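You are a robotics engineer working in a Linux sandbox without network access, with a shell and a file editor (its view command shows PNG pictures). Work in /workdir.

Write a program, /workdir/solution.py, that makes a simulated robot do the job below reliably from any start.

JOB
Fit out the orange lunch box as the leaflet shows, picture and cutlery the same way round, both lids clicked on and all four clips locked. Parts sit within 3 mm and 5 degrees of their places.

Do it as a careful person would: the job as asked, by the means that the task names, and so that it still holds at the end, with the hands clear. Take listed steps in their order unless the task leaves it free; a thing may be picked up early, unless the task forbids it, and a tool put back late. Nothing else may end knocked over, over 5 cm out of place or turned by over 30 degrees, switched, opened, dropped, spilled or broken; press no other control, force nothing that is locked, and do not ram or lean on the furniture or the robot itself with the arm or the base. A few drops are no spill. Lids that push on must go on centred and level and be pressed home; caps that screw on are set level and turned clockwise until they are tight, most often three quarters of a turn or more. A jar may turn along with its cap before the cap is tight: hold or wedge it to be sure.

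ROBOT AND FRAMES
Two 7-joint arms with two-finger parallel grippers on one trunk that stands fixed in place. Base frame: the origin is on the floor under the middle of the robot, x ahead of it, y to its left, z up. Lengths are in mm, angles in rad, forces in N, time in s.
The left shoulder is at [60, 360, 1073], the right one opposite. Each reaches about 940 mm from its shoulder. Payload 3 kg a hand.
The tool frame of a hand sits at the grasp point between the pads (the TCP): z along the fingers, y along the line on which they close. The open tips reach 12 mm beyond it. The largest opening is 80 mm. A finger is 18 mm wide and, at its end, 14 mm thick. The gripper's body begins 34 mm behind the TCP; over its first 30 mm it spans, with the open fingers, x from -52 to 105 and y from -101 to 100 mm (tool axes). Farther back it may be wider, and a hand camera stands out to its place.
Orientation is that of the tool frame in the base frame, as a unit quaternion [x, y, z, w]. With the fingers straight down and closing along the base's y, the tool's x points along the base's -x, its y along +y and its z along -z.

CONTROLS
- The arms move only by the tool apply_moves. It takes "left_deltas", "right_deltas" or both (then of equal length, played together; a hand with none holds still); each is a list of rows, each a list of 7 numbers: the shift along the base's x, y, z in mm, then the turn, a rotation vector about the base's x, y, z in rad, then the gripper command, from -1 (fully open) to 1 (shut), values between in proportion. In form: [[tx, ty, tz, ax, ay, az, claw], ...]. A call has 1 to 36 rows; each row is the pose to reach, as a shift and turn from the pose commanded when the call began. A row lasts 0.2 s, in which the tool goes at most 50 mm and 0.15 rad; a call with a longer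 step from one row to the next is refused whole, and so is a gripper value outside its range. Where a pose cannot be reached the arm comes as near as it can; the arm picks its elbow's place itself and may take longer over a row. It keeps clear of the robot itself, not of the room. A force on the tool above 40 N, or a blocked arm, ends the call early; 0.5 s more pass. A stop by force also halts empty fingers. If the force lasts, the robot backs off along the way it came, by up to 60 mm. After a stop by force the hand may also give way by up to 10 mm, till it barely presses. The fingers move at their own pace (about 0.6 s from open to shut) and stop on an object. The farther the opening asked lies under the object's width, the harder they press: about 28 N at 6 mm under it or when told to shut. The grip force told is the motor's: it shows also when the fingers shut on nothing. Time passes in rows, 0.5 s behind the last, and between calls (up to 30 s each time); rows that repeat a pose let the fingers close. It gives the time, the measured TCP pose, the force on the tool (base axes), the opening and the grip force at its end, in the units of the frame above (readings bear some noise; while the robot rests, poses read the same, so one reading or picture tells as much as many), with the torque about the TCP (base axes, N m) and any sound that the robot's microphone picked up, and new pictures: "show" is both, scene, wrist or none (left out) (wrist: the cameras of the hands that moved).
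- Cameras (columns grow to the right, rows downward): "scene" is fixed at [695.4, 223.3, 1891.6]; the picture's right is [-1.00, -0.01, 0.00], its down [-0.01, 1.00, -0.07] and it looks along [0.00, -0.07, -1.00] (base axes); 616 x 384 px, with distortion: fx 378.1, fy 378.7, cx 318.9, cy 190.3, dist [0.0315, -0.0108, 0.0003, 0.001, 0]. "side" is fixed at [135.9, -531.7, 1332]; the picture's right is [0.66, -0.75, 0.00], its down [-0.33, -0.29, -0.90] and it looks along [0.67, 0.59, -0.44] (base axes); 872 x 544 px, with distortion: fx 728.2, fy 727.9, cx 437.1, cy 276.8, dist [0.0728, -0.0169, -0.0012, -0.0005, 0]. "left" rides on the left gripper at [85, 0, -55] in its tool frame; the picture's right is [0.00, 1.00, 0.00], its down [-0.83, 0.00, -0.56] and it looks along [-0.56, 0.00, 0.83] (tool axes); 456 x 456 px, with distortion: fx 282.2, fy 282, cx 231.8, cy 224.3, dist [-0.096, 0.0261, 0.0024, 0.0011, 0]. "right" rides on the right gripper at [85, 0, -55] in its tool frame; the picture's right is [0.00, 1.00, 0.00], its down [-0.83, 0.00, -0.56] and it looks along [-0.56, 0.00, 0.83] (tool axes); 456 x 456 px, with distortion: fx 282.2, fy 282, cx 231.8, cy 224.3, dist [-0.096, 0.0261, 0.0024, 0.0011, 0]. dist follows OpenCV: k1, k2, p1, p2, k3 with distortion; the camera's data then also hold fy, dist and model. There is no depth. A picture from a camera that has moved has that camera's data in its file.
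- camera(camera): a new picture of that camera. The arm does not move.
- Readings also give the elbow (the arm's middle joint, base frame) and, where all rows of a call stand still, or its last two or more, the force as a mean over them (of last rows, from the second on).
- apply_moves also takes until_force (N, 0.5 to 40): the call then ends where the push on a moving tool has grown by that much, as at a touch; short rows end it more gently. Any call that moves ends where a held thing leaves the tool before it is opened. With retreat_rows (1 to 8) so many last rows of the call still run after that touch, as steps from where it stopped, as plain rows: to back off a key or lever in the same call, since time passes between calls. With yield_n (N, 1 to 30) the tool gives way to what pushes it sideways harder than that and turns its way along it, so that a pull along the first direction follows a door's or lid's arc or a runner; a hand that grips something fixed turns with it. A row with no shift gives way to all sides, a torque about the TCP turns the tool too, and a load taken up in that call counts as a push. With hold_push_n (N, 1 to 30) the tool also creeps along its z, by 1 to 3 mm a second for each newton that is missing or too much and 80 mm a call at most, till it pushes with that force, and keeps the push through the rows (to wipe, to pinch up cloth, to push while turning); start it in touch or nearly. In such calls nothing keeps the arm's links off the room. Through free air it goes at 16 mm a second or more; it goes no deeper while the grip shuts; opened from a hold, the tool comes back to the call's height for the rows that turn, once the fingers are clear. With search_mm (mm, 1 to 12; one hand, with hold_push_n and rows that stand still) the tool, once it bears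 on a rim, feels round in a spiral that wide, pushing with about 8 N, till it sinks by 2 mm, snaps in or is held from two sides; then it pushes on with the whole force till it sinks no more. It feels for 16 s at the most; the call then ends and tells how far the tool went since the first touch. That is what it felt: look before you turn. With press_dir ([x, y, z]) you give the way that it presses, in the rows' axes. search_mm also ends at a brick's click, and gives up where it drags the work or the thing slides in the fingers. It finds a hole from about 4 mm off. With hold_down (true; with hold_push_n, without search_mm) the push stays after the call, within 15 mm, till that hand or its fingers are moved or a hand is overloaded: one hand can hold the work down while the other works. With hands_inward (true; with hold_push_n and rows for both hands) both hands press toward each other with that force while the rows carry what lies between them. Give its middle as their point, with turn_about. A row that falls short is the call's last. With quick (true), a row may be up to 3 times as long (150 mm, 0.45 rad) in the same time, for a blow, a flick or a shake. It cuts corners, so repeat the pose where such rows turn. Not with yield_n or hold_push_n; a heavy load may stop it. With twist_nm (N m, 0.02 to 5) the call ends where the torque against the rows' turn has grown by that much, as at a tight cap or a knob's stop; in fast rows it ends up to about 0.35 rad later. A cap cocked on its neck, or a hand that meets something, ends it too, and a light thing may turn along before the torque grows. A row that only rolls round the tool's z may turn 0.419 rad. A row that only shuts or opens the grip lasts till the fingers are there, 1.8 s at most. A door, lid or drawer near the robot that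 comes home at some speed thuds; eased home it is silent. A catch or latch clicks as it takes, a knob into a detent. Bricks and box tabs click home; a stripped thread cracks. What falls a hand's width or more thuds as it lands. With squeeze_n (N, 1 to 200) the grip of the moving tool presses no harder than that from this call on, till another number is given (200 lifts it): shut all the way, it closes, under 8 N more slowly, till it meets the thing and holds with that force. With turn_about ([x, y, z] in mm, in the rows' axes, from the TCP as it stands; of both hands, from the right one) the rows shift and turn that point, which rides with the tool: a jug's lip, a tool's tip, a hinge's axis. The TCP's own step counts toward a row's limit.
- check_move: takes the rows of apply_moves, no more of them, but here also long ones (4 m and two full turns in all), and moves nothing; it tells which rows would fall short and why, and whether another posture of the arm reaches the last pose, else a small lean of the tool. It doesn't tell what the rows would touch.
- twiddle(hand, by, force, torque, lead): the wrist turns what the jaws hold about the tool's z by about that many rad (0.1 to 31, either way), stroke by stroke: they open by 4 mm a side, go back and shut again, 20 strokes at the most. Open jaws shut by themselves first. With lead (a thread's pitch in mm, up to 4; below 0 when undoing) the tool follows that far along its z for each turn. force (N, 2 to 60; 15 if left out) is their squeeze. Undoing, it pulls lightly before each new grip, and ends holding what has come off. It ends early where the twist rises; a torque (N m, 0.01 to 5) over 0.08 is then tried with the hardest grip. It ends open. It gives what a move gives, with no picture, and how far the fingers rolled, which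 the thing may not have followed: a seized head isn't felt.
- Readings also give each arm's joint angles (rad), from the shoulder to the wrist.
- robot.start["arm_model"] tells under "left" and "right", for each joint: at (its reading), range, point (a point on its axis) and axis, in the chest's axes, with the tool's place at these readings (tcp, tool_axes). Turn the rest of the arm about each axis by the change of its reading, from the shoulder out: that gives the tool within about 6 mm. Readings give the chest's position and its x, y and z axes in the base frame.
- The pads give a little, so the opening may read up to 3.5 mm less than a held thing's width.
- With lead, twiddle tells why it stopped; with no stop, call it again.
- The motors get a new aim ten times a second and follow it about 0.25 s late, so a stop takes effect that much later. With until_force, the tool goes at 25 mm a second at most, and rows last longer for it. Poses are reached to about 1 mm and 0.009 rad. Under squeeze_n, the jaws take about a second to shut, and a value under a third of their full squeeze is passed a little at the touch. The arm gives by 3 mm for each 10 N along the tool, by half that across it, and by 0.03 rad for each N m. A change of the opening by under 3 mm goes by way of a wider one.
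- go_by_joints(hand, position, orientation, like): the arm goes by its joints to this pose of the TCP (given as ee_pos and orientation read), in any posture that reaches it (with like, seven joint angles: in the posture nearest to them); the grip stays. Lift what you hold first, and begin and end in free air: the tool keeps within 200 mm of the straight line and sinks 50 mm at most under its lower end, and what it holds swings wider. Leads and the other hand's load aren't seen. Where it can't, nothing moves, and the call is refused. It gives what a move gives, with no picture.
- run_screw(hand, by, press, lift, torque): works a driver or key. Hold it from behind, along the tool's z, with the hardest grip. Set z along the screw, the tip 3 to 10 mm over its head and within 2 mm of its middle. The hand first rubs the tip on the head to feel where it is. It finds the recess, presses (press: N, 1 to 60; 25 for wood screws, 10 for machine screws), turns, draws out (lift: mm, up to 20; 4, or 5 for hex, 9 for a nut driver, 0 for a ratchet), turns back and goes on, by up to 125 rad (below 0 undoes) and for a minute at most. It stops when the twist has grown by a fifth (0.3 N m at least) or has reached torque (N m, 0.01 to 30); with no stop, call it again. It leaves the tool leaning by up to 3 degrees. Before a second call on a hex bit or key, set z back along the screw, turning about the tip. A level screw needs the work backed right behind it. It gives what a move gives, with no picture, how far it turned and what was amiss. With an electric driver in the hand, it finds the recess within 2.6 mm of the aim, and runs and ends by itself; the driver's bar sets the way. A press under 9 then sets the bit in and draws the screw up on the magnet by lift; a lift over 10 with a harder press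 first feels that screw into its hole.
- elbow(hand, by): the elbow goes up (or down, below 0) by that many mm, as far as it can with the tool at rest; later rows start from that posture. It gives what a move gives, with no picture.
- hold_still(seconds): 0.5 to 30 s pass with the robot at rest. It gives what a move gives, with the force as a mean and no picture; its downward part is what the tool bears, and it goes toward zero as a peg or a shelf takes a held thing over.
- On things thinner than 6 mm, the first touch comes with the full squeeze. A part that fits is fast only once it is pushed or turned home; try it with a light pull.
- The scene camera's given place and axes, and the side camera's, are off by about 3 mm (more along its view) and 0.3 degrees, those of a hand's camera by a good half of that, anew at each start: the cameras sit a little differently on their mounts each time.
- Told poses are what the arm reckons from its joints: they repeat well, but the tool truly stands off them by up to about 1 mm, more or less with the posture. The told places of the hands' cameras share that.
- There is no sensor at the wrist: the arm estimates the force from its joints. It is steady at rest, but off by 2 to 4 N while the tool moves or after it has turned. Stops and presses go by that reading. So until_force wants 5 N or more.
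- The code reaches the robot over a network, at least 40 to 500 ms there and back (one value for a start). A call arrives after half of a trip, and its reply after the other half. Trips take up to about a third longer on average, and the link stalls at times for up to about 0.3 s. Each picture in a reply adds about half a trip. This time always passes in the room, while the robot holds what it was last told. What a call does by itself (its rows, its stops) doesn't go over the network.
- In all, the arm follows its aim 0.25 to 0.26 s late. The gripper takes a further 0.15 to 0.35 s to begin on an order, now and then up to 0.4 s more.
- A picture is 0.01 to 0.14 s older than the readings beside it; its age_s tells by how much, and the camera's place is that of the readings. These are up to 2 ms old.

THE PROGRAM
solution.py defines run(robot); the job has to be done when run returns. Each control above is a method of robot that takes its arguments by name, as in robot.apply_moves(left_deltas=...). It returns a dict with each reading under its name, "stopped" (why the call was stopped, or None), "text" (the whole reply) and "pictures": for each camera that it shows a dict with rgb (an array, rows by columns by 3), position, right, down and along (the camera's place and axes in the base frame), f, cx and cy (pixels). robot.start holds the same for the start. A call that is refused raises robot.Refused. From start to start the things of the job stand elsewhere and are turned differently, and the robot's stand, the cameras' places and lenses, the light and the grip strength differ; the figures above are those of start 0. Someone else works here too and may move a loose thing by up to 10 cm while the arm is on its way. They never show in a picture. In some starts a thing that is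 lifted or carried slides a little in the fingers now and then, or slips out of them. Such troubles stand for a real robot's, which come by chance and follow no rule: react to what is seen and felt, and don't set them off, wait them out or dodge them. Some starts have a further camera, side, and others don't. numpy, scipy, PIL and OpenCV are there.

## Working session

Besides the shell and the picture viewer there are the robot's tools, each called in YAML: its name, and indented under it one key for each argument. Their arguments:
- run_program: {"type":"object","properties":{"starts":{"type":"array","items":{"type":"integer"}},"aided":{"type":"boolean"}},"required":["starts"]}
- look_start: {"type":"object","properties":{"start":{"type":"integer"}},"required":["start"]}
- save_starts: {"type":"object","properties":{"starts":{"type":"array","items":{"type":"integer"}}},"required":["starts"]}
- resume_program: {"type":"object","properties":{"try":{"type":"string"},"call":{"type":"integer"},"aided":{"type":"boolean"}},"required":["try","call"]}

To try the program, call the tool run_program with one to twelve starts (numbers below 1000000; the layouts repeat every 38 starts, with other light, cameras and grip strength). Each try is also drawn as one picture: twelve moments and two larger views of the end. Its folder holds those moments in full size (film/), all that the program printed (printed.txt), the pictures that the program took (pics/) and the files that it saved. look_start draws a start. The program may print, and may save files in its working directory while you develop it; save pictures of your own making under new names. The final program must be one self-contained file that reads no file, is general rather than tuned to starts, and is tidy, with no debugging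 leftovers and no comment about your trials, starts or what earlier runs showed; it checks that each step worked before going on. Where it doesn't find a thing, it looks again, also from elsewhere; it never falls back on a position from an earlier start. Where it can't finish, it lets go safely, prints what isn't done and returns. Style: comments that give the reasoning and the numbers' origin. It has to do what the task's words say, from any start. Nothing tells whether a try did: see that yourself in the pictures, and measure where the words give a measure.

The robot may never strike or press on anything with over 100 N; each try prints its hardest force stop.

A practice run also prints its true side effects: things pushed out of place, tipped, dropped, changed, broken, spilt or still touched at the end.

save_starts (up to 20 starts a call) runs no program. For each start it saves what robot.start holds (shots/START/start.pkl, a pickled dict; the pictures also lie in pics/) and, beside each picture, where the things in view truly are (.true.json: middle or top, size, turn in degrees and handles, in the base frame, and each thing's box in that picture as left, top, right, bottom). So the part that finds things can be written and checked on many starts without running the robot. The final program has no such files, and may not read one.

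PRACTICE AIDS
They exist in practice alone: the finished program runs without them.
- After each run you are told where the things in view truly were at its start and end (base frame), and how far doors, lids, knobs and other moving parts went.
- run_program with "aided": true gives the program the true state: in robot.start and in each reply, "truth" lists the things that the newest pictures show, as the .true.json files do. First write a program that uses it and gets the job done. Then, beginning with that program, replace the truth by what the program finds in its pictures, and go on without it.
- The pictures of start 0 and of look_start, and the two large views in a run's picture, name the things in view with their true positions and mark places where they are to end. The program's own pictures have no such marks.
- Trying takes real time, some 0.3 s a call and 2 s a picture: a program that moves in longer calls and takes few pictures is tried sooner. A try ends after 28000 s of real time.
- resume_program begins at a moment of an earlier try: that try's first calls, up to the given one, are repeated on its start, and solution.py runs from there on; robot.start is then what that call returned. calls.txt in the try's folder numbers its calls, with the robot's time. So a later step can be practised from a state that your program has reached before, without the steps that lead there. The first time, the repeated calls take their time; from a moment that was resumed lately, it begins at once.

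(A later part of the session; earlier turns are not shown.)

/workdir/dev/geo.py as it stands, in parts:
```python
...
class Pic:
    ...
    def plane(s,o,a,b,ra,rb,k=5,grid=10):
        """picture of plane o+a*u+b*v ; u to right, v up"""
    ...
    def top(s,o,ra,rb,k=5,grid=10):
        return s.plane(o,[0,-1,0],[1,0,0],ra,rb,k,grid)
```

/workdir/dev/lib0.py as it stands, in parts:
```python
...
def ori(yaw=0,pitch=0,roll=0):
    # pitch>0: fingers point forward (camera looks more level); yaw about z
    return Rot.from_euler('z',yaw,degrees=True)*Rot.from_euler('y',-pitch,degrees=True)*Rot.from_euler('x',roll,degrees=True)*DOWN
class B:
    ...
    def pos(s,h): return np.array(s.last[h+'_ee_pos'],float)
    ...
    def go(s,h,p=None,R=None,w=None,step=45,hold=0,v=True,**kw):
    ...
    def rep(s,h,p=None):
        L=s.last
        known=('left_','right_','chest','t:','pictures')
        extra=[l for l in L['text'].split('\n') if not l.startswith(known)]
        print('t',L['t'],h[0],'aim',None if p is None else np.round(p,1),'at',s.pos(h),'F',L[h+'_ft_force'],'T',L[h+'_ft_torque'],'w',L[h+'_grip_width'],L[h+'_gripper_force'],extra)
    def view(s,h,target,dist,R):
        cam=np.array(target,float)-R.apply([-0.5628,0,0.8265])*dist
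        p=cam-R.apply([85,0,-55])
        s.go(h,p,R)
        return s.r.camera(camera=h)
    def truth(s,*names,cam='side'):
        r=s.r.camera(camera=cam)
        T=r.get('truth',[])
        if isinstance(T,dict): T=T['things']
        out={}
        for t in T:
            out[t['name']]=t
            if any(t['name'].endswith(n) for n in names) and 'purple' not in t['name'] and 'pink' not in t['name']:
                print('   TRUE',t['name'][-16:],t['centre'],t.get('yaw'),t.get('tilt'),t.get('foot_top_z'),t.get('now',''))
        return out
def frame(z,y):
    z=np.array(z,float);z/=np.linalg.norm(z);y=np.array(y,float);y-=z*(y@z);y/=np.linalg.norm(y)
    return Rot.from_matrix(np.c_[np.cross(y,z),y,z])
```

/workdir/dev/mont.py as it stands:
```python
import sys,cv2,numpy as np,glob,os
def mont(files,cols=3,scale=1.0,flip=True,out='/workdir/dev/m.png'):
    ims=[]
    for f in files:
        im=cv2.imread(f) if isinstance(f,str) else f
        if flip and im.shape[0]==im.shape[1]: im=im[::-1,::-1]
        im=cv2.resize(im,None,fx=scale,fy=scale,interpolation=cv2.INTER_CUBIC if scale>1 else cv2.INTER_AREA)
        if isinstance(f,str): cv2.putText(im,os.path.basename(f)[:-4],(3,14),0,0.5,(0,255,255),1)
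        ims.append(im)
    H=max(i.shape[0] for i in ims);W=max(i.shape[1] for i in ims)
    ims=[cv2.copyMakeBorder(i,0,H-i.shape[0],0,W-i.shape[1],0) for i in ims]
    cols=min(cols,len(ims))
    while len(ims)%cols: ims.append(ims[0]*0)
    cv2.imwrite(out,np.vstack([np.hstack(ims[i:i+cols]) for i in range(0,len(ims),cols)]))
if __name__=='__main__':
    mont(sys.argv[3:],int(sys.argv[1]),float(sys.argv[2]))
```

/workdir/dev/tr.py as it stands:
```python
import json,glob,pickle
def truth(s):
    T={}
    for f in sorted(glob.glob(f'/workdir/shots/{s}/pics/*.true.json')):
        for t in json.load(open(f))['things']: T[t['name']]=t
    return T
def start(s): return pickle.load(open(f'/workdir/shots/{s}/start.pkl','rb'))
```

```bash
cd /workdir; grep -v TRUE runs/005_start10/printed.txt | sed 's/"[a-z]* joints allow[^"]*"//' | cut -c1-420 | sed -n 7,20p; cd dev; python3 -c "
from geo import *
import glob
F=sorted(glob.glob('../runs/005_start10/pics/*right.png'))[1:]
ims=[Pic(f).plane([560,60,930],[1,0,0],[0,0,1],*(((-120,120),(-25,140),3.5) if i<2 else ((-80,80),(-25,60),5.25))) for i,f in enumerate(F)]
cv2.imwrite('m.png',np.vstack([np.hstack(ims[:2]),np.hstack(ims[2:4])]))
"
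```

```text
t 21.2 r aim [ 500 -300 1000] at [ 500.  -299.1 1000.4] F [0.7, 0.1, 0.7] T [-0.15, 0.11, -0.09] w 80.0 0.0 []
1 [0. 1. 0.] left hand would fall short: row 1 (row 1: joint 5 at its end (1 is at the shoulder); short by 66.0 mm and 0.244 rad; no clear posture reaches the last pose from here; it does with the tool turned by [0.087, 0.0, 0.244] rad about the base axes)
-1 [ 0. -1.  0.] left hand would fall short: row 1 (row 1: joint 5 at its end (1 is at the shoulder); short by 21.0 mm and 0.209 rad; no clear posture reaches the last pose from here; it does with the tool turned by [0.0, -0.262, 0.0] rad about the base axes)
t 23.6 l aim [500 385 950] at [499.4 385.5 949.9] F [2.0, -0.7, 1.8] T [0.38, 0.02, 0.31] w 30.1 0.1 []
t 28.8 l aim [534.8 385.  888.4] at [531.1 385.2 896.6] F [2.1, 0.9, 1.0] T [0.04, -0.07, 0.25] w 30.1 0.1 ['left hand out of reach, approached as far as the arm can: row 9 (row 9: joint 2, 5 at its end (1 is at the shoulder); short by 10.0 mm and 0.157 rad)', ]
t 29.6 l aim [553.6 385.  821.5] at [532.2 385.1 895.6] F [1.9, 1.1, 1.7] T [0.16, 0.04, 0.26] w 30.1 0.1 ['left hand out of reach, approached as far as the arm can: row 1 (row 1: joint 2, 5 at its end (1 is at the shoulder); short by 38.0 mm and 0.087 rad)', ]
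t 30.5 l aim [594.  385.  806.8] at [534.9 386.3 893.8] F [0.1, 0.0, 0.0] T [-0.21, -0.11, 0.11] w 30.1 0.2 ['left hand out of reach, approached as far as the arm can: row 1 (row 1: joint 2, 5 at its end (1 is at the shoulder); short by 7.0 mm and 0.017 rad)', ]
t 32.5 l aim None at [534.8 386.1 893.7] F [-0.2, 0.0, 0.1] T [-0.1, -0.14, 0.13] w 0.0 29.8 []
t 34.2 l aim [534.8 386.1 908.7] at [534.4 385.9 908.7] F [-0.4, -0.4, -1.9] T [0.04, -0.29, 0.02] w 0.0 29.8 []
t 36.6 l aim [534.4 385.9 938.7] at [534.3 386.2 938.8] F [0.4, 0.8, -2.1] T [-0.09, -0.24, -0.16] w 0.0 30.0 []
[1.208, -1.407, -1.731, 2.731, -2.71, 0.784, -0.218]
```

View /workdir/dev/m.png

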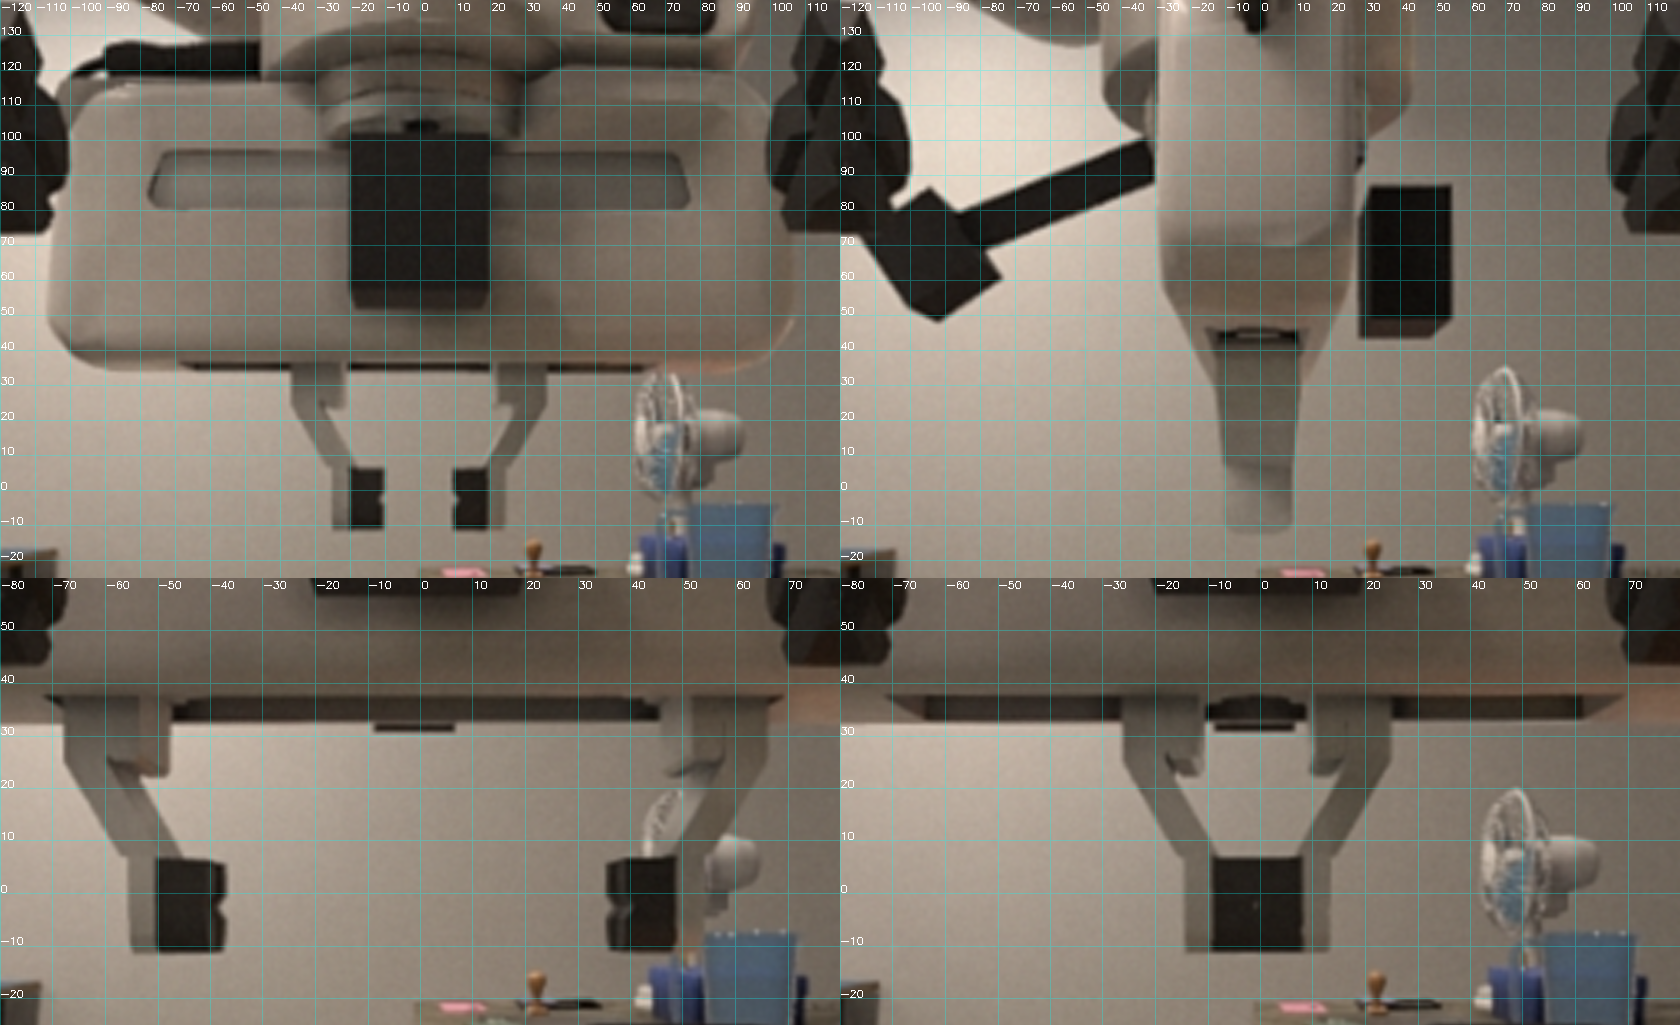

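```bash
cd /workdir/dev; cat > kin.py <<'E'
import numpy as np
from scipy.spatial.transform import Rotation as Rot
from tr import start
from lib0 import ori,frame
def rod(a,t):
    K=np.array([[0,-a[2],a[1]],[a[2],0,-a[0]],[-a[1],a[0],0]]); return np.eye(3)+np.sin(t)*K+(1-np.cos(t))*K@K
class Kin:
    def __init__(s,d,h):
        m=d['arm_model'][h]; s.at=np.array(m['at']); s.lim=np.array(m['range']); s.P=np.array(m['point'])+d['chest position']
        s.A=np.array(m['axis']); s.A/=np.linalg.norm(s.A,axis=1)[:,None]; s.tcp=np.array(m['tcp'])+d['chest position']; s.T=np.array(m['tool_axes']).T
    def fk(s,q):
        R=np.eye(3);t=np.zeros(3);P=[];A=[]
        for i in range(7):
            P.append(R@s.P[i]+t);A.append(R@s.A[i])
            r=rod(s.A[i],q[i]-s.at[i]); t=t+R@(s.P[i]-r@s.P[i]); R=R@r
        return R@s.tcp+t,R@s.T,np.array(P),np.array(A)
    def ik(s,p,R,q,margin=0.05,n=60,centre=0.0):
        q=np.array(q,float); Rm=R.as_matrix(); mid=s.lim.mean(1); half=(s.lim[:,1]-s.lim[:,0])/2
        for it in range(n):
            x,T,P,A=s.fk(q)
            e=np.r_[(p-x)/300,Rot.from_matrix(Rm@T.T).as_rotvec()]
            if np.linalg.norm(e)<1e-3 and (not centre or it>n-15): return q
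            J=np.r_[np.cross(A,x-P).T/300,A.T]
            Ji=J.T@np.linalg.inv(J@J.T+0.002*np.eye(6)); dq=Ji@e
            if centre and it<=n-15: dq-=centre*(np.eye(7)-Ji@J)@(((q-mid)/half)**7)
            dq*=min(1,0.4/np.abs(dq).max())
            q=np.clip(q+dq,s.lim[:,0]+margin,s.lim[:,1]-margin)
        return None
    def all(s,p,R,n=25):
        rng=np.random.default_rng(0); out=[]
        for i in range(n):
            q=s.ik(np.array(p,float),R,s.at if i==0 else rng.uniform(s.lim[:,0],s.lim[:,1]),centre=0.3)
            if q is not None and not any(np.abs(q-o).max()<0.4 for o in out): out.append(q)
        return sorted(out,key=lambda q:-s.marg(q))
    def marg(s,q): return min((q-s.lim[:,0]).min(),(s.lim[:,1]-q).min())
d=start(10); L=Kin(d,'left'); Rr=Kin(d,'right')
np.set_printoptions(precision=2,suppress=True,linewidth=200)
E
python3 -c "
from kin import *
print(L.fk([1.208, -1.407, -1.731, 2.731, -2.71, 0.784, -0.218])[0])
a=np.radians(20); z0=np.array([np.cos(a),0,-np.sin(a)]); n=np.array([np.sin(a),0,np.cos(a)])
for sw in (-45,-25,0,25,45):
  for sg in (1,-1):
    z=Rot.from_rotvec(n*np.radians(sw)).apply(z0); R=frame(z,n*sg); o=[]
    for X,Y in [(635,135),(635,185),(685,85),(685,285),(785,135),(785,235)]:
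        for p in ([X-75,Y+250,801],[X-65,Y,821]):
            Q=L.all(p-z0*17,R,12); o.append('%.2f'%L.marg(Q[0]) if Q else ' -- ')
    print(sw,sg,*o)
"
```

```text
[534.47 385.97 939.11]
-45 1 0.17 0.43 0.11 0.57 0.25 0.35 0.15 0.45 0.05 0.44 0.11 0.39
-45 -1 0.59 0.35 0.65 0.46 0.69 0.31 0.95 0.68 0.96 0.56 0.93 0.73
-25 1 0.56  --  0.56  --  0.43  --  0.23 0.27 0.59  --  0.38 0.17
-25 -1 0.46  --  0.50  --  0.35  --  0.76 0.24 0.53  --  0.71 0.17
0 1  --  0.39 0.07 0.23  --  0.44 0.25  --   --  0.28  --   -- 
0 -1  --  0.42  --  0.28  --  0.50 0.18  --   --  0.31  --   -- 
25 1 0.41 0.76 0.29 0.70 0.55 0.96  --  0.68 0.40 0.98 0.19 0.79
25 -1 0.45 0.76 0.30 0.67 0.58 0.97  --  0.70 0.45 0.87 0.17 0.89
45 1 0.61 0.93 0.54 0.82 0.74 0.96 0.52 0.79 0.95 0.86 0.75 0.95
45 -1 0.59 0.93 0.58 0.82 0.76 0.92 0.62 0.80 0.83 0.81 0.77 0.96
```

```bash
cd /workdir/dev; python3 -c "
from geo import *
P='../runs/004_start10/pics/'
a=Pic(P+'039_left.png').top([675,385,803],(-135,135),(-125,100),4)
b=Pic(P+'047_left.png').plane([650,260,769],[0,-1,0],[0,0,1],(-50,50),(-10,65),6)
c=Pic(P+'066_right.png').plane([680,-26.5,769],[1,0,0],[0,0,1],(-60,60),(-20,70),5)
cv2.imwrite('m.png',np.hstack([a,np.vstack([b,c])]))
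"
```

```text
(no output)
```

View /workdir/dev/m.png

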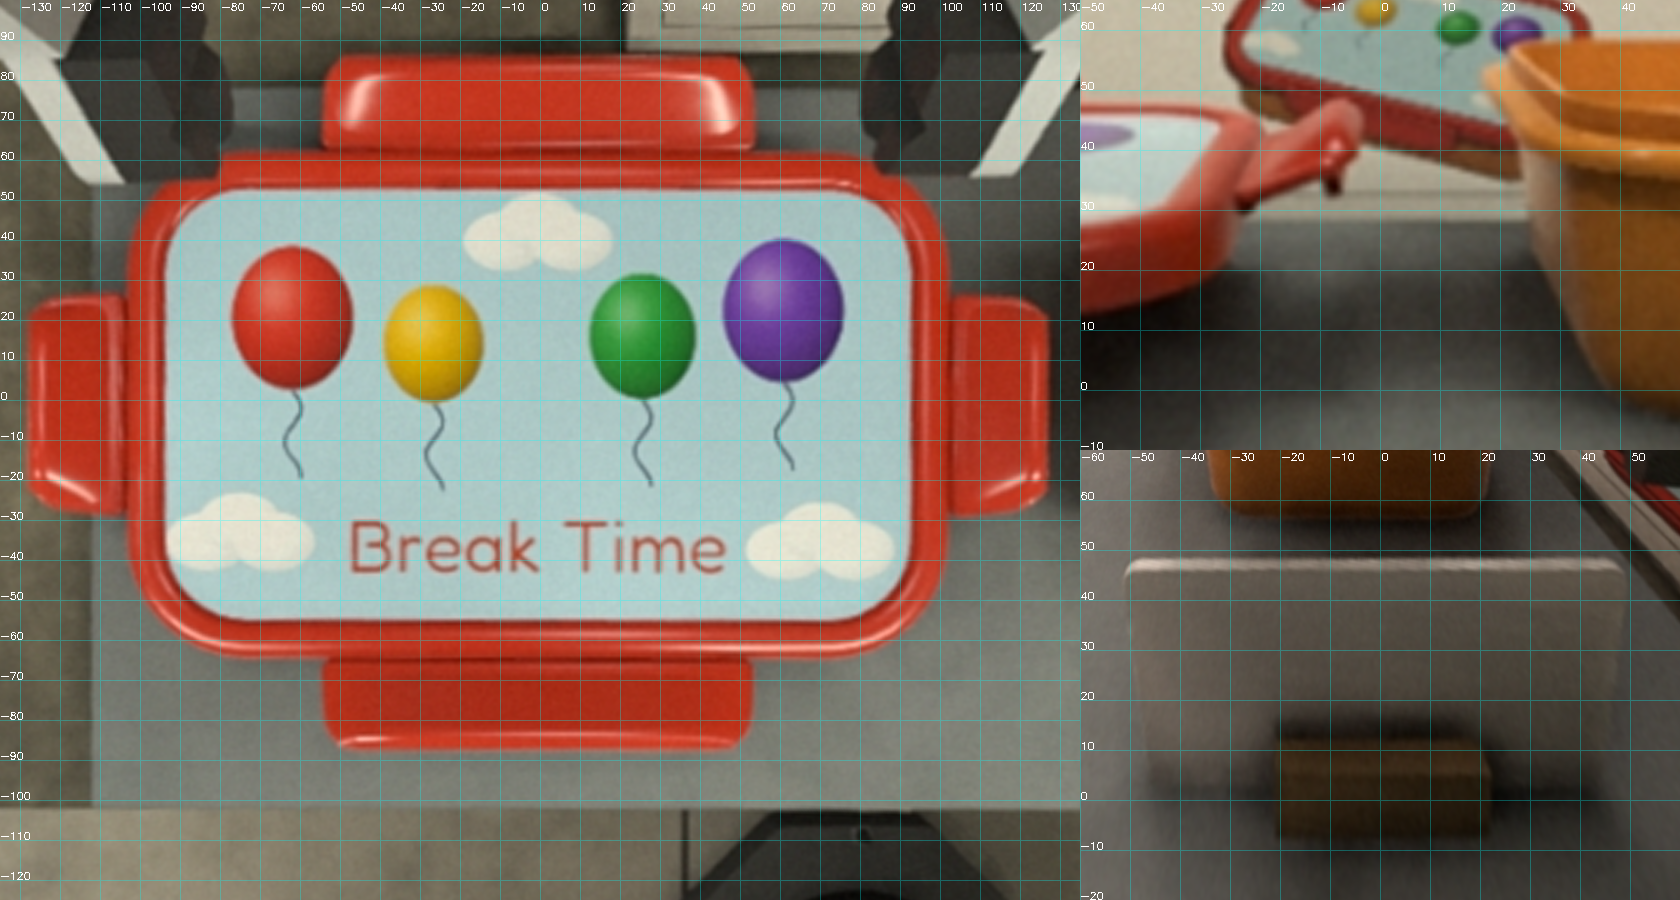

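```bash
cd /workdir; sed -i "s/if not l.startswith(known)\]/if not l.startswith(known) and 'joints allow' not in l]/" dev/lib0.py
python3 - <<'E'
s=open('/workdir/dev/lib0.py').read()
s=s.replace("""print('   TRUE',t['name'][-16:],t['centre'],t.get('yaw'),t.get('tilt'),t.get('foot_top_z'),t.get('now',''))
        return out""","""print('  |',t['name'].replace('orange lunch box ',''),*([t['now']] if 'now' in t else [[int(x) for x in t['centre']],t.get('yaw'),'tilt',t.get('tilt')]),end='')
        print()
        return out""")
open('/workdir/dev/lib0.py','w').write(s)
E
cat dev/lib0.py > solution.py; cat >> solution.py <<'E'
def run(robot):
    b=B(robot)
    X,Y=685,135
    p=np.array([X-10,Y+250-113,806.])
    b.view('right',[X-10,Y+137,810],300,ori(20,35))
    b.go('left',p+[0,0,60],ori(90),w=66,hold=1)
    b.go('left',p,ori(90),until_force=8,step=10)
    b.truth('box lid','clip',cam='left')
    b.go('left',w=0,hold=1)
    b.truth('box lid','clip',cam='right')
    b.go('left',b.pos('left')+[0,0,15],step=5,hold=2)
    b.truth('box lid','clip',cam='right')
    b.go('left',b.pos('left')+[0,0,30],step=5,hold=2)
    b.truth('box lid','clip',cam='left')
    robot.hold_still(seconds=5)
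    b.truth('box lid','clip',cam='right')
    robot.hold_still(seconds=15)
    b.truth('box lid','clip',cam='right')
    print(b.last['left_joint angles'])
E
```

```text
(no output)
```

run_program:
  starts: [10]
  aided: true

```text
start 10: the program ran to its end; ended at 36 s after 15 calls; force stops 0; side effects: lb clip right is still touched; picture: runs/006_start10/film.png
truly, at the start (base frame, mm): lunch box divider middle [680.0, -25.0, 791.0], turned -90.0 degrees; pickle tub middle [721.0, -100.0, 785.0], turned -90.0 degrees; small spoon middle [647.0, -150.0, 784.0], turned -90.0 degrees; small fork middle [605.0, -150.0, 783.0], turned -90.0 degrees; pickle tub lid middle [818.0, -152.0, 766.0], turned 62.0 degrees; balloon lunch box lid middle [675.0, 385.0, 799.0], turned -90.0 degrees; orange lunch box middle [685.0, 135.0, 794.0], turned -90.0 degrees; lunch box work board middle [665.0, 135.0, 779.0], turned -90.0 degrees; orange lunch box right end clip middle [675.0, 271.0, 805.0], turned to 110.0 degrees (shut 0.0, open 110.0); purple lunch box left end clip middle [695.0, -480.0, 932.0], turned to -0.0 degrees (shut 0.0, open 110.0); orange lunch box near side clip middle [600.0, 385.0, 805.0], turned to 110.0 degrees (shut 0.0, open 110.0); lunch box leaflet middle [879.0, 149.0, 893.0], turned -90.0 degrees; purple lunch box near side clip middle [635.0, -584.0, 932.0], turned to -0.0 degrees (shut 0.0, open 110.0); orange lunch box far side clip middle [750.0, 385.0, 805.0], turned to 110.0 degrees (shut 0.0, open 110.0); purple lunch box lid middle [700.0, -580.0, 941.0], turned -87.0 degrees; purple lunch box middle [700.0, -580.0, 915.0], turned -87.0 degrees
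truly, at the end (base frame, mm): lunch box divider middle [680.0, -25.0, 791.0], turned -90.0 degrees; pickle tub middle [721.0, -100.0, 785.0], turned -90.0 degrees; small spoon middle [647.0, -150.0, 784.0], turned -90.0 degrees; small fork middle [605.0, -150.0, 783.0], turned -90.0 degrees; pickle tub lid middle [818.0, -152.0, 766.0], turned 62.0 degrees; balloon lunch box lid middle [675.0, 381.0, 817.0], turned -90.0 degrees; orange lunch box right end clip middle [675.0, 271.0, 850.0], turned to 94.6 degrees (shut 0.0, open 110.0); lunch box work board middle [665.0, 135.0, 779.0], turned -90.0 degrees; orange lunch box far side clip middle [750.0, 382.0, 823.0], turned to 109.9 degrees (shut 0.0, open 110.0); orange lunch box near side clip middle [600.0, 382.0, 823.0], turned to 109.9 degrees (shut 0.0, open 110.0); orange lunch box middle [685.0, 135.0, 794.0], turned -90.0 degrees; orange lunch box left end clip middle [675.0, 492.0, 793.0], turned to 109.9 degrees (shut 0.0, open 110.0); lunch box leaflet middle [879.0, 149.0, 893.0], turned -90.0 degrees; polythene scrap middle [937.0, 449.0, 766.0], its own corners [[900.0, 441.0, 779.0], [961.0, 427.0, 778.0], [975.0, 460.0, 762.0], [907.0, 464.0, 770.0]], 67% lying open; spice cup middle [1022.0, 324.0, 791.0], turned -90.0 degrees; spice cup middle [1022.0, 381.0, 791.0], turned -90.0 degrees
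truly, parts that move: orange lunch box right end clip turns from 0 (shut) to 110 (open) degrees: 110 at the start, 94.6 to 110 on the way, 94.6 at the end; purple lunch box left end clip turns from 0 (shut) to 110 (open) degrees: -0 at the start, -0 to -0 on the way, -0 at the end; orange lunch box near side clip turns from 0 (shut) to 110 (open) degrees: 110 at the start, 109.9 to 110 on the way, 109.9 at the end; purple lunch box near side clip turns from 0 (shut) to 110 (open) degrees: -0 at the start, -0 to -0 on the way, -0 at the end; orange lunch box far side clip turns from 0 (shut) to 110 (open) degrees: 110 at the start, 109.9 to 110 on the way, 109.9 at the end; orange lunch box left end clip turns from 0 (shut) to 110 (open) degrees: 110 at the start, 109.9 to 110 on the way, 109.9 at the end
t 2.0 r aim [506.5 210.7 920. ] at [507.4  34.8 967. ] F [-0.8, -1.0, 0.5] T [0.09, -0.27, -0.06] w 80.0 0.0 ['right hand out of reach, approached as far as the arm can: row 7 (row 7: the arm would meet the other arm; short by 17.0 mm and 0.017 rad)']
t 5.3 l aim [675. 272. 866.] at [674.9 271.8 865.8] F [-3.6, -1.9, -2.1] T [-0.08, -0.28, -0.43] w 66.0 0.0 []
t 8.3 l aim [675. 272. 806.] at [674.6 271.2 806.5] F [0.3, 0.1, 1.1] T [0.11, -0.02, 0.02] w 66.0 0.1 []
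  | balloon lunch box lid [675, 385, 799] -90.0 tilt 0  | right end clip 110.0  | near side clip 110.0  | far side clip 110.0  | left end clip 110.0
t 10.4 l aim None at [674.6 271.4 806.6] F [1.0, 0.0, 0.6] T [0.07, 0.11, 0.03] w 53.9 38.0 []
  | balloon lunch box lid [675, 385, 799] -90.0 tilt 0  | right end clip 110.0  | far side clip 110.0  | near side clip 110.0  | left end clip 110.0
t 12.2 l aim [674.6 271.4 821.6] at [675.  271.9 821.4] F [-0.2, 0.7, -0.8] T [-0.03, -0.11, -0.05] w 53.9 38.1 []
  | balloon lunch box lid [676, 384, 805] -90.0 tilt 5  | right end clip 104.8  | far side clip 110.0  | near side clip 110.0  | left end clip 110.0
t 14.5 l aim [675.  271.9 851.4] at [674.6 271.5 851.7] F [0.2, 0.1, -0.8] T [-0.02, -0.06, -0.01] w 53.9 37.8 []
  | balloon lunch box lid [675, 381, 817] -90.0 tilt 15  | right end clip 94.6  | far side clip 110.0  | near side clip 110.0  | left end clip 110.0
  | balloon lunch box lid [675, 381, 817] -90.0 tilt 15  | right end clip 94.6  | far side clip 110.0  | near side clip 110.0  | left end clip 110.0
  | balloon lunch box lid [675, 381, 817] -90.0 tilt 15  | right end clip 94.6  | far side clip 109.9  | near side clip 109.9  | left end clip 109.9
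[0.284, 0.524, -0.147, 1.946, 0.117, 0.679, 1.642]
```

```bash
cd /workdir; F=($(ls runs/006_start10/pics/*.png | grep -v 000_)); python3 dev/mont.py 3 1.2 ${F[0]} ${F[3]} ${F[4]}
```

```text
(no output)
```

View /workdir/dev/m.png

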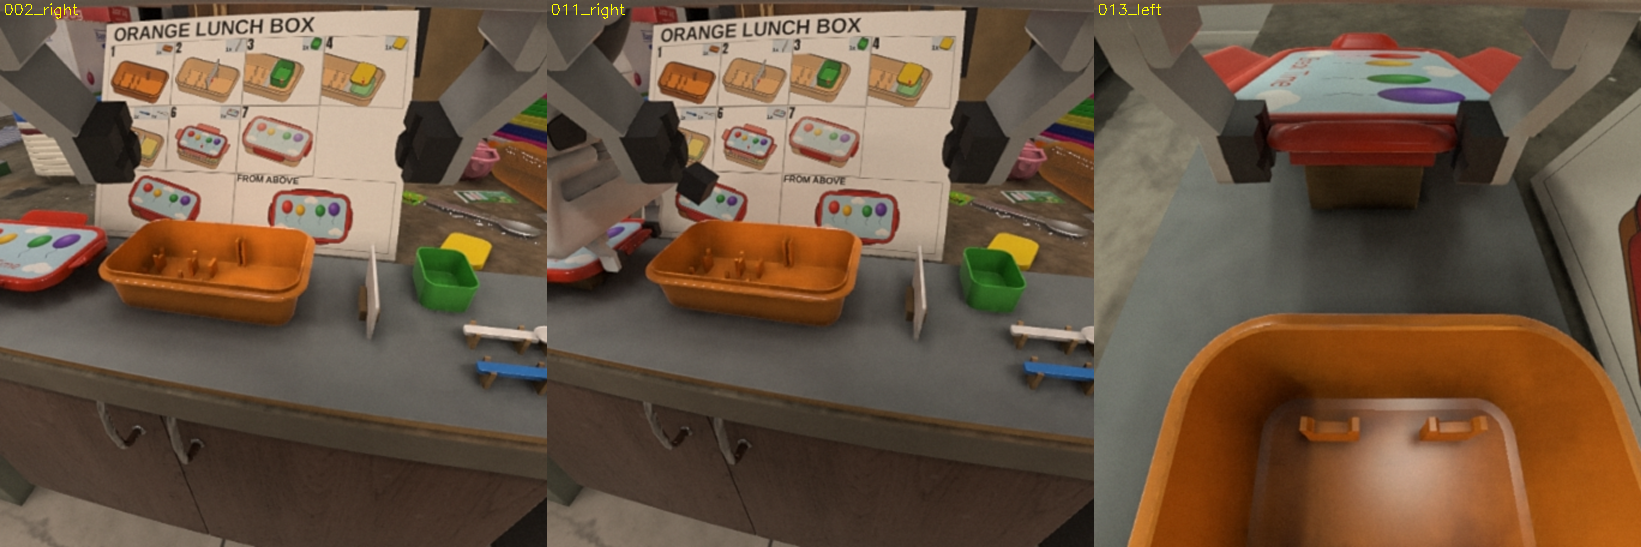

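```bash
cd /workdir; cat dev/lib0.py > solution.py; cat >> solution.py <<'E'
def run(robot):
    b=B(robot)
    X,Y=685,135
    p=np.array([X-10,Y+250-114,804.])
    b.go('left',p+[0,0,60],ori(90),w=62,hold=1)
    b.view('right',[X,Y-100,820],170,ori(0,45))
    b.go('left',p,ori(90),until_force=8,step=10)
    b.go('left',p+[0,4.5,0],ori(90),until_force=8,step=2)
    b.truth('box lid','right end clip',cam='left')
    b.go('left',w=0,hold=1)
    b.truth('box lid','right end clip',cam='left')
    b.go('left',b.pos('left')+[0,0,15],step=5,hold=2)
    b.truth('box lid','right end clip',cam='left')
    b.go('left',b.pos('left')+[0,0,30],step=5,hold=2)
    b.truth('box lid','right end clip',cam='left')
    b.go('left',b.pos('left')+[0,0,30],step=5,hold=2)
    b.truth('box lid','right end clip',cam='left')
    robot.hold_still(seconds=5)
    b.truth('box lid','right end clip',cam='side')
    robot.hold_still(seconds=15)
    b.truth('box lid','right end clip',cam='left')
E
```

```text
(no output)
```

run_program:
  starts: [10]
  aided: true

```text
start 10: the program ran to its end; ended at 40 s after 18 calls; force stops 0; side effects: lb lid is still touched; lb clip right is still touched; picture: runs/007_start10/film.png
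truly, at the start (base frame, mm): lunch box divider middle [680.0, -25.0, 791.0], turned -90.0 degrees; pickle tub middle [721.0, -100.0, 785.0], turned -90.0 degrees; small spoon middle [647.0, -150.0, 784.0], turned -90.0 degrees; small fork middle [605.0, -150.0, 783.0], turned -90.0 degrees; pickle tub lid middle [818.0, -152.0, 766.0], turned 62.0 degrees; balloon lunch box lid middle [675.0, 385.0, 799.0], turned -90.0 degrees; orange lunch box middle [685.0, 135.0, 794.0], turned -90.0 degrees; lunch box work board middle [665.0, 135.0, 779.0], turned -90.0 degrees; orange lunch box right end clip middle [675.0, 271.0, 805.0], turned to 110.0 degrees (shut 0.0, open 110.0); purple lunch box left end clip middle [695.0, -480.0, 932.0], turned to -0.0 degrees (shut 0.0, open 110.0); orange lunch box near side clip middle [600.0, 385.0, 805.0], turned to 110.0 degrees (shut 0.0, open 110.0); lunch box leaflet middle [879.0, 149.0, 893.0], turned -90.0 degrees; purple lunch box near side clip middle [635.0, -584.0, 932.0], turned to -0.0 degrees (shut 0.0, open 110.0); orange lunch box far side clip middle [750.0, 385.0, 805.0], turned to 110.0 degrees (shut 0.0, open 110.0); purple lunch box lid middle [700.0, -580.0, 941.0], turned -87.0 degrees; purple lunch box middle [700.0, -580.0, 915.0], turned -87.0 degrees
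truly, at the end (base frame, mm): lunch box divider middle [680.0, -25.0, 791.0], turned -90.0 degrees; pickle tub middle [721.0, -100.0, 785.0], turned -90.0 degrees; small spoon middle [647.0, -150.0, 784.0], turned -90.0 degrees; small fork middle [605.0, -150.0, 783.0], turned -90.0 degrees; pickle tub lid middle [818.0, -152.0, 766.0], turned 62.0 degrees; balloon lunch box lid middle [675.0, 386.0, 868.0], turned -90.0 degrees; orange lunch box right end clip middle [675.0, 272.0, 880.0], turned to 106.6 degrees (shut 0.0, open 110.0); orange lunch box far side clip middle [749.0, 386.0, 874.0], turned to 109.9 degrees (shut 0.0, open 110.0); orange lunch box near side clip middle [600.0, 386.0, 874.0], turned to 109.9 degrees (shut 0.0, open 110.0); orange lunch box middle [685.0, 135.0, 794.0], turned -90.0 degrees; lunch box work board middle [665.0, 135.0, 779.0], turned -90.0 degrees; orange lunch box left end clip middle [674.0, 499.0, 867.0], turned to 109.9 degrees (shut 0.0, open 110.0); lunch box leaflet middle [879.0, 149.0, 893.0], turned -90.0 degrees; polythene scrap middle [937.0, 449.0, 766.0], its own corners [[900.0, 441.0, 779.0], [961.0, 427.0, 778.0], [975.0, 460.0, 762.0], [907.0, 464.0, 770.0]], 67% lying open; spice cup middle [1022.0, 324.0, 791.0], turned -90.0 degrees; spice cup middle [1022.0, 381.0, 791.0], turned -90.0 degrees
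truly, parts that move: orange lunch box right end clip turns from 0 (shut) to 110 (open) degrees: 110 at the start, 106.6 to 110 on the way, 106.6 at the end; purple lunch box left end clip turns from 0 (shut) to 110 (open) degrees: -0 at the start, -0 to -0 on the way, -0 at the end; orange lunch box near side clip turns from 0 (shut) to 110 (open) degrees: 110 at the start, 109.9 to 110 on the way, 109.9 at the end; purple lunch box near side clip turns from 0 (shut) to 110 (open) degrees: -0 at the start, -0 to -0 on the way, -0 at the end; orange lunch box far side clip turns from 0 (shut) to 110 (open) degrees: 110 at the start, 109.9 to 110 on the way, 109.9 at the end; orange lunch box left end clip turns from 0 (shut) to 110 (open) degrees: 110 at the start, 109.9 to 110 on the way, 109.9 at the end
t 3.2 l aim [675. 271. 864.] at [674.8 271.6 863.9] F [-3.6, -2.5, -2.7] T [0.08, -0.39, -0.55] w 62.0 0.1 []
t 5.4 r aim [617.   35.  872.9] at [616.6  35.3 873. ] F [0.9, -0.9, 0.6] T [0.16, 0.05, 0.06] w 80.0 0.0 []
t 8.6 l aim [675. 271. 804.] at [675.5 270.9 803.8] F [-1.2, 0.5, 0.5] T [0.1, -0.14, 0.16] w 62.0 0.0 []
t 9.8 l aim [675.  275.5 804. ] at [674.6 275.5 803.9] F [2.3, -1.3, -0.9] T [0.01, 0.18, -0.12] w 62.0 0.0 []
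  | balloon lunch box lid [675, 386, 799] -90.0 tilt 0  | right end clip 110.0
t 11.8 l aim None at [674.6 275.5 803.9] F [2.2, -1.2, -0.7] T [0.07, 0.21, -0.09] w 54.2 38.1 []
  | balloon lunch box lid [675, 386, 799] -90.0 tilt 0  | right end clip 109.9
t 13.6 l aim [674.6 275.5 818.9] at [674.4 275.9 818.8] F [0.6, -0.3, -2.5] T [-0.11, -0.05, -0.16] w 54.2 38.0 []
  | balloon lunch box lid [674, 386, 809] -90.0 tilt 3  | right end clip 107.0
t 15.9 l aim [674.4 275.9 848.8] at [674.8 275.9 848.9] F [1.9, -0.8, -2.8] T [-0.04, 0.05, -0.12] w 54.2 38.3 []
  | balloon lunch box lid [675, 386, 839] -90.0 tilt 3  | right end clip 106.9
t 18.3 l aim [674.8 275.9 878.9] at [674.6 275.3 878.6] F [1.1, -0.3, -2.7] T [-0.17, -0.03, -0.16] w 54.2 37.6 []
  | balloon lunch box lid [675, 386, 868] -90.0 tilt 3  | right end clip 106.9
  | balloon lunch box lid [675, 386, 868] -90.0 tilt 3  | right end clip 106.8
  | balloon lunch box lid [675, 386, 868] -90.0 tilt 3  | right end clip 106.6
```

```bash
cd /workdir; python3 - <<'E'
s=open('/workdir/dev/lib0.py').read()
s=s.replace("""print('t',L['t'],h[0],'aim',None if p is None else np.round(p,1),'at',s.pos(h),'F',L[h+'_ft_force'],'T',L[h+'_ft_torque'],'w',L[h+'_grip_width'],L[h+'_gripper_force'],extra)""",
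"""print(L['t'],h[0],np.round(s.pos(h)-s.O,1),'F',*L[h+'_ft_force'],'w',L[h+'_grip_width'],*extra)""").replace("s.n=0","s.O=np.array([685,135,0])")
open('/workdir/dev/lib0.py','w').write(s)
E
cat dev/lib0.py > solution.py; cat >> solution.py <<'E'
def run(robot):
    b=B(robot)
    X,Y=685,135
    T=lambda c='right': b.truth('box lid','clip','orange lunch box',cam=c)
    p=np.array([X-10,Y+250+114,804.5])
    R=ori(-90)
    b.go('left',p+[0,0,60],R,w=62,hold=1)
    b.view('right',[X-20,Y-60,820],240,ori(40,35))
    b.go('left',p,R,until_force=8,step=10)
    b.go('left',p+[0,-4.5,0],R,until_force=8,step=2)
    b.go('left',w=0,hold=1)
    b.go('left',b.pos('left')+[0,0,55],step=10,hold=2)
    R=Rot.from_euler('x',-3,degrees=True)*R
    q=np.array([X,Y+111,825.])
    b.go('left',q+[0,0,30],R,step=20,hold=1)
    b.go('left',q+[0,0,10],R,step=20,hold=1)
    T('left')
    b.go('left',q+[0,0,-2],R,step=1,until_force=6)
    T()
    b.go('left',w=64,hold=1)
    b.go('left',b.pos('left')+[0,4,40],step=10)
    T()
    b.go('left',[X,Y,860],ori(),w=0,hold=1)
    b.go('left',[X,Y,830],ori(),step=2,until_force=6)
    T()
    b.go('left',[X,Y,822],ori(),step=0.7,until_force=30)
    T()
    b.go('left',[X,Y,860],ori())
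    for d,h in (((-1,0),65),((0,-1),104)):
        d=np.array([*d,0.]); c=np.array([X,Y,0])+d*h
        R=ori(0) if d[0] else ori(0)
        t=9 if d[0] else 14
        b.go('left',c+d*(t+8)+[0,0,855],R,hold=1)
        b.go('left',c+d*(t+8)+[0,0,830],R,step=2,until_force=15)
        T()
        b.go('left',c+d*(t+8)+[0,0,818],R,step=2,until_force=15)
        T()
        b.go('left',c+d*(t+4)+[0,0,818],R,step=1,until_force=15)
        T()
        b.go('left',c+d*(t+0)+[0,0,818],R,step=1,until_force=20)
        T()
        b.go('left',c+d*(t+10)+[0,0,818],R)
        b.go('left',c+d*(t+10)+[0,0,860],R)
        T()
E
```

```text
(no output)
```

run_program:
  starts: [10]
  aided: true

```text
start 10: the program ran to its end; ended at 65 s after 45 calls; force stops 0; side effects: none; picture: runs/008_start10/film.png
truly, at the start (base frame, mm): lunch box divider middle [680.0, -25.0, 791.0], turned -90.0 degrees; pickle tub middle [721.0, -100.0, 785.0], turned -90.0 degrees; small spoon middle [647.0, -150.0, 784.0], turned -90.0 degrees; small fork middle [605.0, -150.0, 783.0], turned -90.0 degrees; pickle tub lid middle [818.0, -152.0, 766.0], turned 62.0 degrees; balloon lunch box lid middle [675.0, 385.0, 799.0], turned -90.0 degrees; orange lunch box middle [685.0, 135.0, 794.0], turned -90.0 degrees; lunch box work board middle [665.0, 135.0, 779.0], turned -90.0 degrees; orange lunch box right end clip middle [675.0, 271.0, 805.0], turned to 110.0 degrees (shut 0.0, open 110.0); purple lunch box left end clip middle [695.0, -480.0, 932.0], turned to -0.0 degrees (shut 0.0, open 110.0); orange lunch box near side clip middle [600.0, 385.0, 805.0], turned to 110.0 degrees (shut 0.0, open 110.0); lunch box leaflet middle [879.0, 149.0, 893.0],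 turned -90.0 degrees; purple lunch box near side clip middle [635.0, -584.0, 932.0], turned to -0.0 degrees (shut 0.0, open 110.0); orange lunch box far side clip middle [750.0, 385.0, 805.0], turned to 110.0 degrees (shut 0.0, open 110.0); purple lunch box lid middle [700.0, -580.0, 941.0], turned -87.0 degrees; purple lunch box middle [700.0, -580.0, 915.0], turned -87.0 degrees
truly, at the end (base frame, mm): lunch box divider middle [680.0, -25.0, 791.0], turned -90.0 degrees; pickle tub middle [721.0, -100.0, 785.0], turned -90.0 degrees; small spoon middle [647.0, -150.0, 784.0], turned -90.0 degrees; small fork middle [605.0, -150.0, 783.0], turned -90.0 degrees; pickle tub lid middle [818.0, -152.0, 766.0], turned 62.0 degrees; balloon lunch box lid middle [690.0, 133.0, 820.0], turned -90.0 degrees; orange lunch box right end clip middle [690.0, 29.0, 812.0], turned to 0.1 degrees (shut 0.0, open 110.0); orange lunch box middle [690.0, 134.0, 794.0], turned -90.0 degrees; orange lunch box near side clip middle [624.0, 133.0, 811.0], turned to 0.2 degrees (shut 0.0, open 110.0); orange lunch box far side clip middle [764.0, 133.0, 827.0], turned to 109.9 degrees (shut 0.0, open 110.0); lunch box work board middle [665.0, 135.0, 779.0], turned -90.0 degrees; lunch box leaflet middle [879.0, 149.0, 893.0], turned -90.0 degrees; orange lunch box left end clip middle [690.0, 247.0, 827.0], turned to 109.9 degrees (shut 0.0, open 110.0); wrapped steel spoon middle [938.0, -204.0, 764.0], turned -127.0 degrees; small spoon label middle [1010.0, -109.0, 761.0], its own corners [[1003.0, -76.0, 760.0], [976.0, -112.0, 760.0], [1016.0, -142.0, 760.0], [1043.0, -106.0, 760.0]], 100% lying open; polythene bag middle [915.0, -351.0, 773.0], its own corners [[918.0, -271.0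, 785.0], [969.0, -384.0, 774.0], [930.0, -424.0, 760.0], [956.0, -308.0, 772.0]], 53% lying open
truly, parts that move: orange lunch box right end clip turns from 0 (shut) to 110 (open) degrees: 110 at the start, 0.1 to 110 on the way, 0.1 at the end; purple lunch box left end clip turns from 0 (shut) to 110 (open) degrees: -0 at the start, -0 to -0 on the way, -0 at the end; orange lunch box near side clip turns from 0 (shut) to 110 (open) degrees: 110 at the start, 0.2 to 110 on the way, 0.2 at the end; purple lunch box near side clip turns from 0 (shut) to 110 (open) degrees: -0 at the start, -0 to -0 on the way, -0 at the end; orange lunch box far side clip turns from 0 (shut) to 110 (open) degrees: 110 at the start, 109.9 to 110 on the way, 109.9 at the end; orange lunch box left end clip turns from 0 (shut) to 110 (open) degrees: 110 at the start, 107.1 to 110 on the way, 109.9 at the end; pink lunch box near side clip turns from 0 (shut) to 110 (open) degrees: -0 at the start, -0 to -0 on the way, -0 at the end
| balloon lunch box lid [690, 133, 821] -90.0 tilt 0  | near side clip 0.3  | orange lunch box [689, 133, 794] -90.0 tilt 0  | left end clip 110.0  | right end clip 109.9  | far side clip 109.9
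49.4 l [-8.340e+01  5.000e-01  8.187e+02] F 1.5 -0.8 -0.2 w 0.0 heard: snap
50.2 l [-8.420e+01 -5.000e-01  8.592e+02] F 0.7 -1.6 -1.0 w 0.0
  | balloon lunch box lid [690, 133, 821] -90.0 tilt 0  | near side clip 0.3  | orange lunch box [689, 133, 794] -90.0 tilt 0  | right end clip 109.9  | left end clip 110.0  | far side clip 109.9
53.3 l [-6.000e-01 -1.251e+02  8.554e+02] F 1.3 -1.2 -1.0 w 0.0
57.7 l [ 4.000e-01 -1.268e+02  8.303e+02] F -1.0 -1.1 1.5 w 0.0
  | balloon lunch box lid [690, 133, 821] -90.0 tilt 0  | right end clip 35.1  | orange lunch box [689, 133, 794] -90.0 tilt 0  | near side clip 0.2  | far side clip 109.9  | left end clip 110.0
58.9 l [ 4.000e-01 -1.267e+02  8.303e+02] F 0.1 -0.1 0.2 w 0.0 left hand out of reach, approached as far as the arm can: row 2 (row 2: the arm would meet the other arm; short by 3.0 mm and 0.0 rad)
  | balloon lunch box lid [690, 133, 821] -90.0 tilt 0  | right end clip 35.1  | orange lunch box [689, 133, 794] -90.0 tilt 0  | near side clip 0.2  | far side clip 109.9  | left end clip 110.0
61.3 l [ 6.000e-01 -1.254e+02  8.272e+02] F 0.8 0.8 -0.2 w 0.0 left hand out of reach, approached as far as the arm can: row 7 (row 7: the arm would meet the other arm; short by 4.0 mm and 0.0 rad) heard: click
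  | balloon lunch box lid [690, 133, 820] -90.0 tilt 0  | right end clip 0.1  | orange lunch box [690, 134, 794] -90.0 tilt 0  | near side clip 0.2  | far side clip 109.9  | left end clip 109.9
62.9 l [ 6.000e-01 -1.254e+02  8.272e+02] F 0.0 0.0 0.1 w 0.0 left hand out of reach, approached as far as the arm can: row 4 (row 4: the arm would meet the other arm; short by 4.0 mm and 0.0 rad)
  | balloon lunch box lid [690, 133, 820] -90.0 tilt 0  | right end clip 0.1  | orange lunch box [690, 134, 794] -90.0 tilt 0  | near side clip 0.2  | far side clip 109.9  | left end clip 109.9
63.9 l [ 6.000e-01 -1.254e+02  8.272e+02] F -0.1 -0.1 0.3 w 0.0 left hand out of reach, approached as far as the arm can: row 1 (row 1: the arm would meet the other arm; short by 10.0 mm and 0.0 rad)
64.8 l [-2.000e-01 -1.286e+02  8.605e+02] F 0.5 -0.4 -1.5 w 0.0
  | balloon lunch box lid [690, 133, 820] -90.0 tilt 0  | right end clip 0.1  | orange lunch box [690, 134, 794] -90.0 tilt 0  | near side clip 0.2  | far side clip 109.9  | left end clip 109.9
```

```bash
cd /workdir; sed -i '1a np.set_printoptions(suppress=True,precision=1,linewidth=200)' dev/lib0.py; sed -n 8,33p runs/008_start10/printed.txt | sed 's/balloon lunch box//; s/orange lunch//; s/ side clip//g; s/ end clip//g'; F=($(ls runs/008_start10/pics/*.png | grep -v 000_)); python3 dev/mont.py 3 1.2 ${F[0]} ${F[2]} ${F[9]}
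```

```text
18.1 l [6.000e-01 1.113e+02 8.360e+02] F 0.3 -0.5 -2.1 w 54.2
  |  lid [686, 134, 830] -90.0 tilt 0  | left 107.1  |  box [685, 135, 794] -90.0 tilt 0  | near 110.0  | far 110.0  | right 110.0
21.6 l [-2.000e-01  1.111e+02  8.240e+02] F 0.8 -0.4 3.9 w 54.2
  |  lid [684, 134, 823] -90.0 tilt 2  | left 109.1  |  box [684, 134, 794] -90.0 tilt 0  | near 110.0  | far 110.0  | right 110.0
23.2 l [-3.000e-01  1.105e+02  8.225e+02] F 0.2 0.6 0.8 w 64.2
24.8 l [-3.000e-01  1.147e+02  8.623e+02] F 1.0 0.9 0.1 w 64.2
  |  lid [684, 134, 821] -90.0 tilt 0  | left 110.0  |  box [684, 134, 794] -90.0 tilt 0  | right 110.0  | far 110.0  | near 110.0
28.1 l [-1.000e-01 -1.000e-01  8.606e+02] F -2.1 0.2 -1.5 w 0.0
31.7 l [4.00e-01 4.00e-01 8.38e+02] F -1.0 -1.0 1.4 w 0.0 heard: snap stopped in row 15 (left hand): the force on the tool changed by as much as was asked; the commanded pose now lies on the row's line, as far along as the tool got
  |  lid [685, 134, 821] -90.0 tilt 0  |  box [684, 134, 794] -90.0 tilt 0  | far 110.0  | near 110.0  | left 110.0  | right 110.0
37.4 l [  1.3   0.  837.9] F 1.2 1.3 2.2 w 0.0 stopped in row 23 (left hand): the force on the tool changed by as much as was asked; the commanded pose now lies on the row's line, as far along as the tool got
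  |  lid [686, 133, 821] -90.0 tilt 0  |  box [685, 133, 794] -90.0 tilt 0  | far 109.9  | near 109.9  | left 110.0  | right 109.9
38.5 l [-1.50e+00 -8.00e-01  8.59e+02] F 1.0 0.4 -1.6 w 0.0
39.7 l [-8.250e+01  1.000e-01  8.556e+02] F 0.2 -0.1 -0.5 w 0.0
42.9 l [-8.170e+01  3.000e-01  8.294e+02] F 1.3 0.4 1.3 w 0.0
  |  lid [686, 133, 821] -90.0 tilt 0  | near 37.6  |  box [686, 133, 794] -90.0 tilt 0  | left 110.0  | right 109.9  | far 109.9
45.2 l [-81.6   0.  818.3] F -1.4 0.6 0.0 w 0.0 heard: click
  |  lid [686, 133, 821] -90.0 tilt 0  | near 0.2  |  box [686, 133, 794] -90.0 tilt 0  | left 110.0  | right 109.9  | far 109.9
46.7 l [-7.820e+01  2.000e-01  8.177e+02] F -0.8 0.6 -0.4 w 0.0
  |  lid [686, 133, 821] -90.0 tilt 0  | near 0.2  |  box [686, 133, 794] -90.0 tilt 0  | left 110.0  | right 109.9  | far 109.9
48.5 l [-7.430e+01 -4.000e-01  8.177e+02] F -0.2 -0.7 -0.7 w 0.0 heard: pop
  |  lid [690, 133, 821] -90.0 tilt 0  | near 0.3  |  box [689, 133, 794] -90.0 tilt 0  | left 110.0  | right 109.9  | far 109.9
49.4 l [-8.340e+01  5.000e-01  8.187e+02] F 1.5 -0.8 -0.2 w 0.0 heard: snap
50.2 l [-8.420e+01 -5.000e-01  8.592e+02] F 0.7 -1.6 -1.0 w 0.0
  |  lid [690, 133, 821] -90.0 tilt 0  | near 0.3  |  box [689, 133, 794] -90.0 tilt 0  | right 109.9  | left 110.0  | far 109.9
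53.3 l [-6.000e-01 -1.251e+02  8.554e+02] F 1.3 -1.2 -1.0 w 0.0
```

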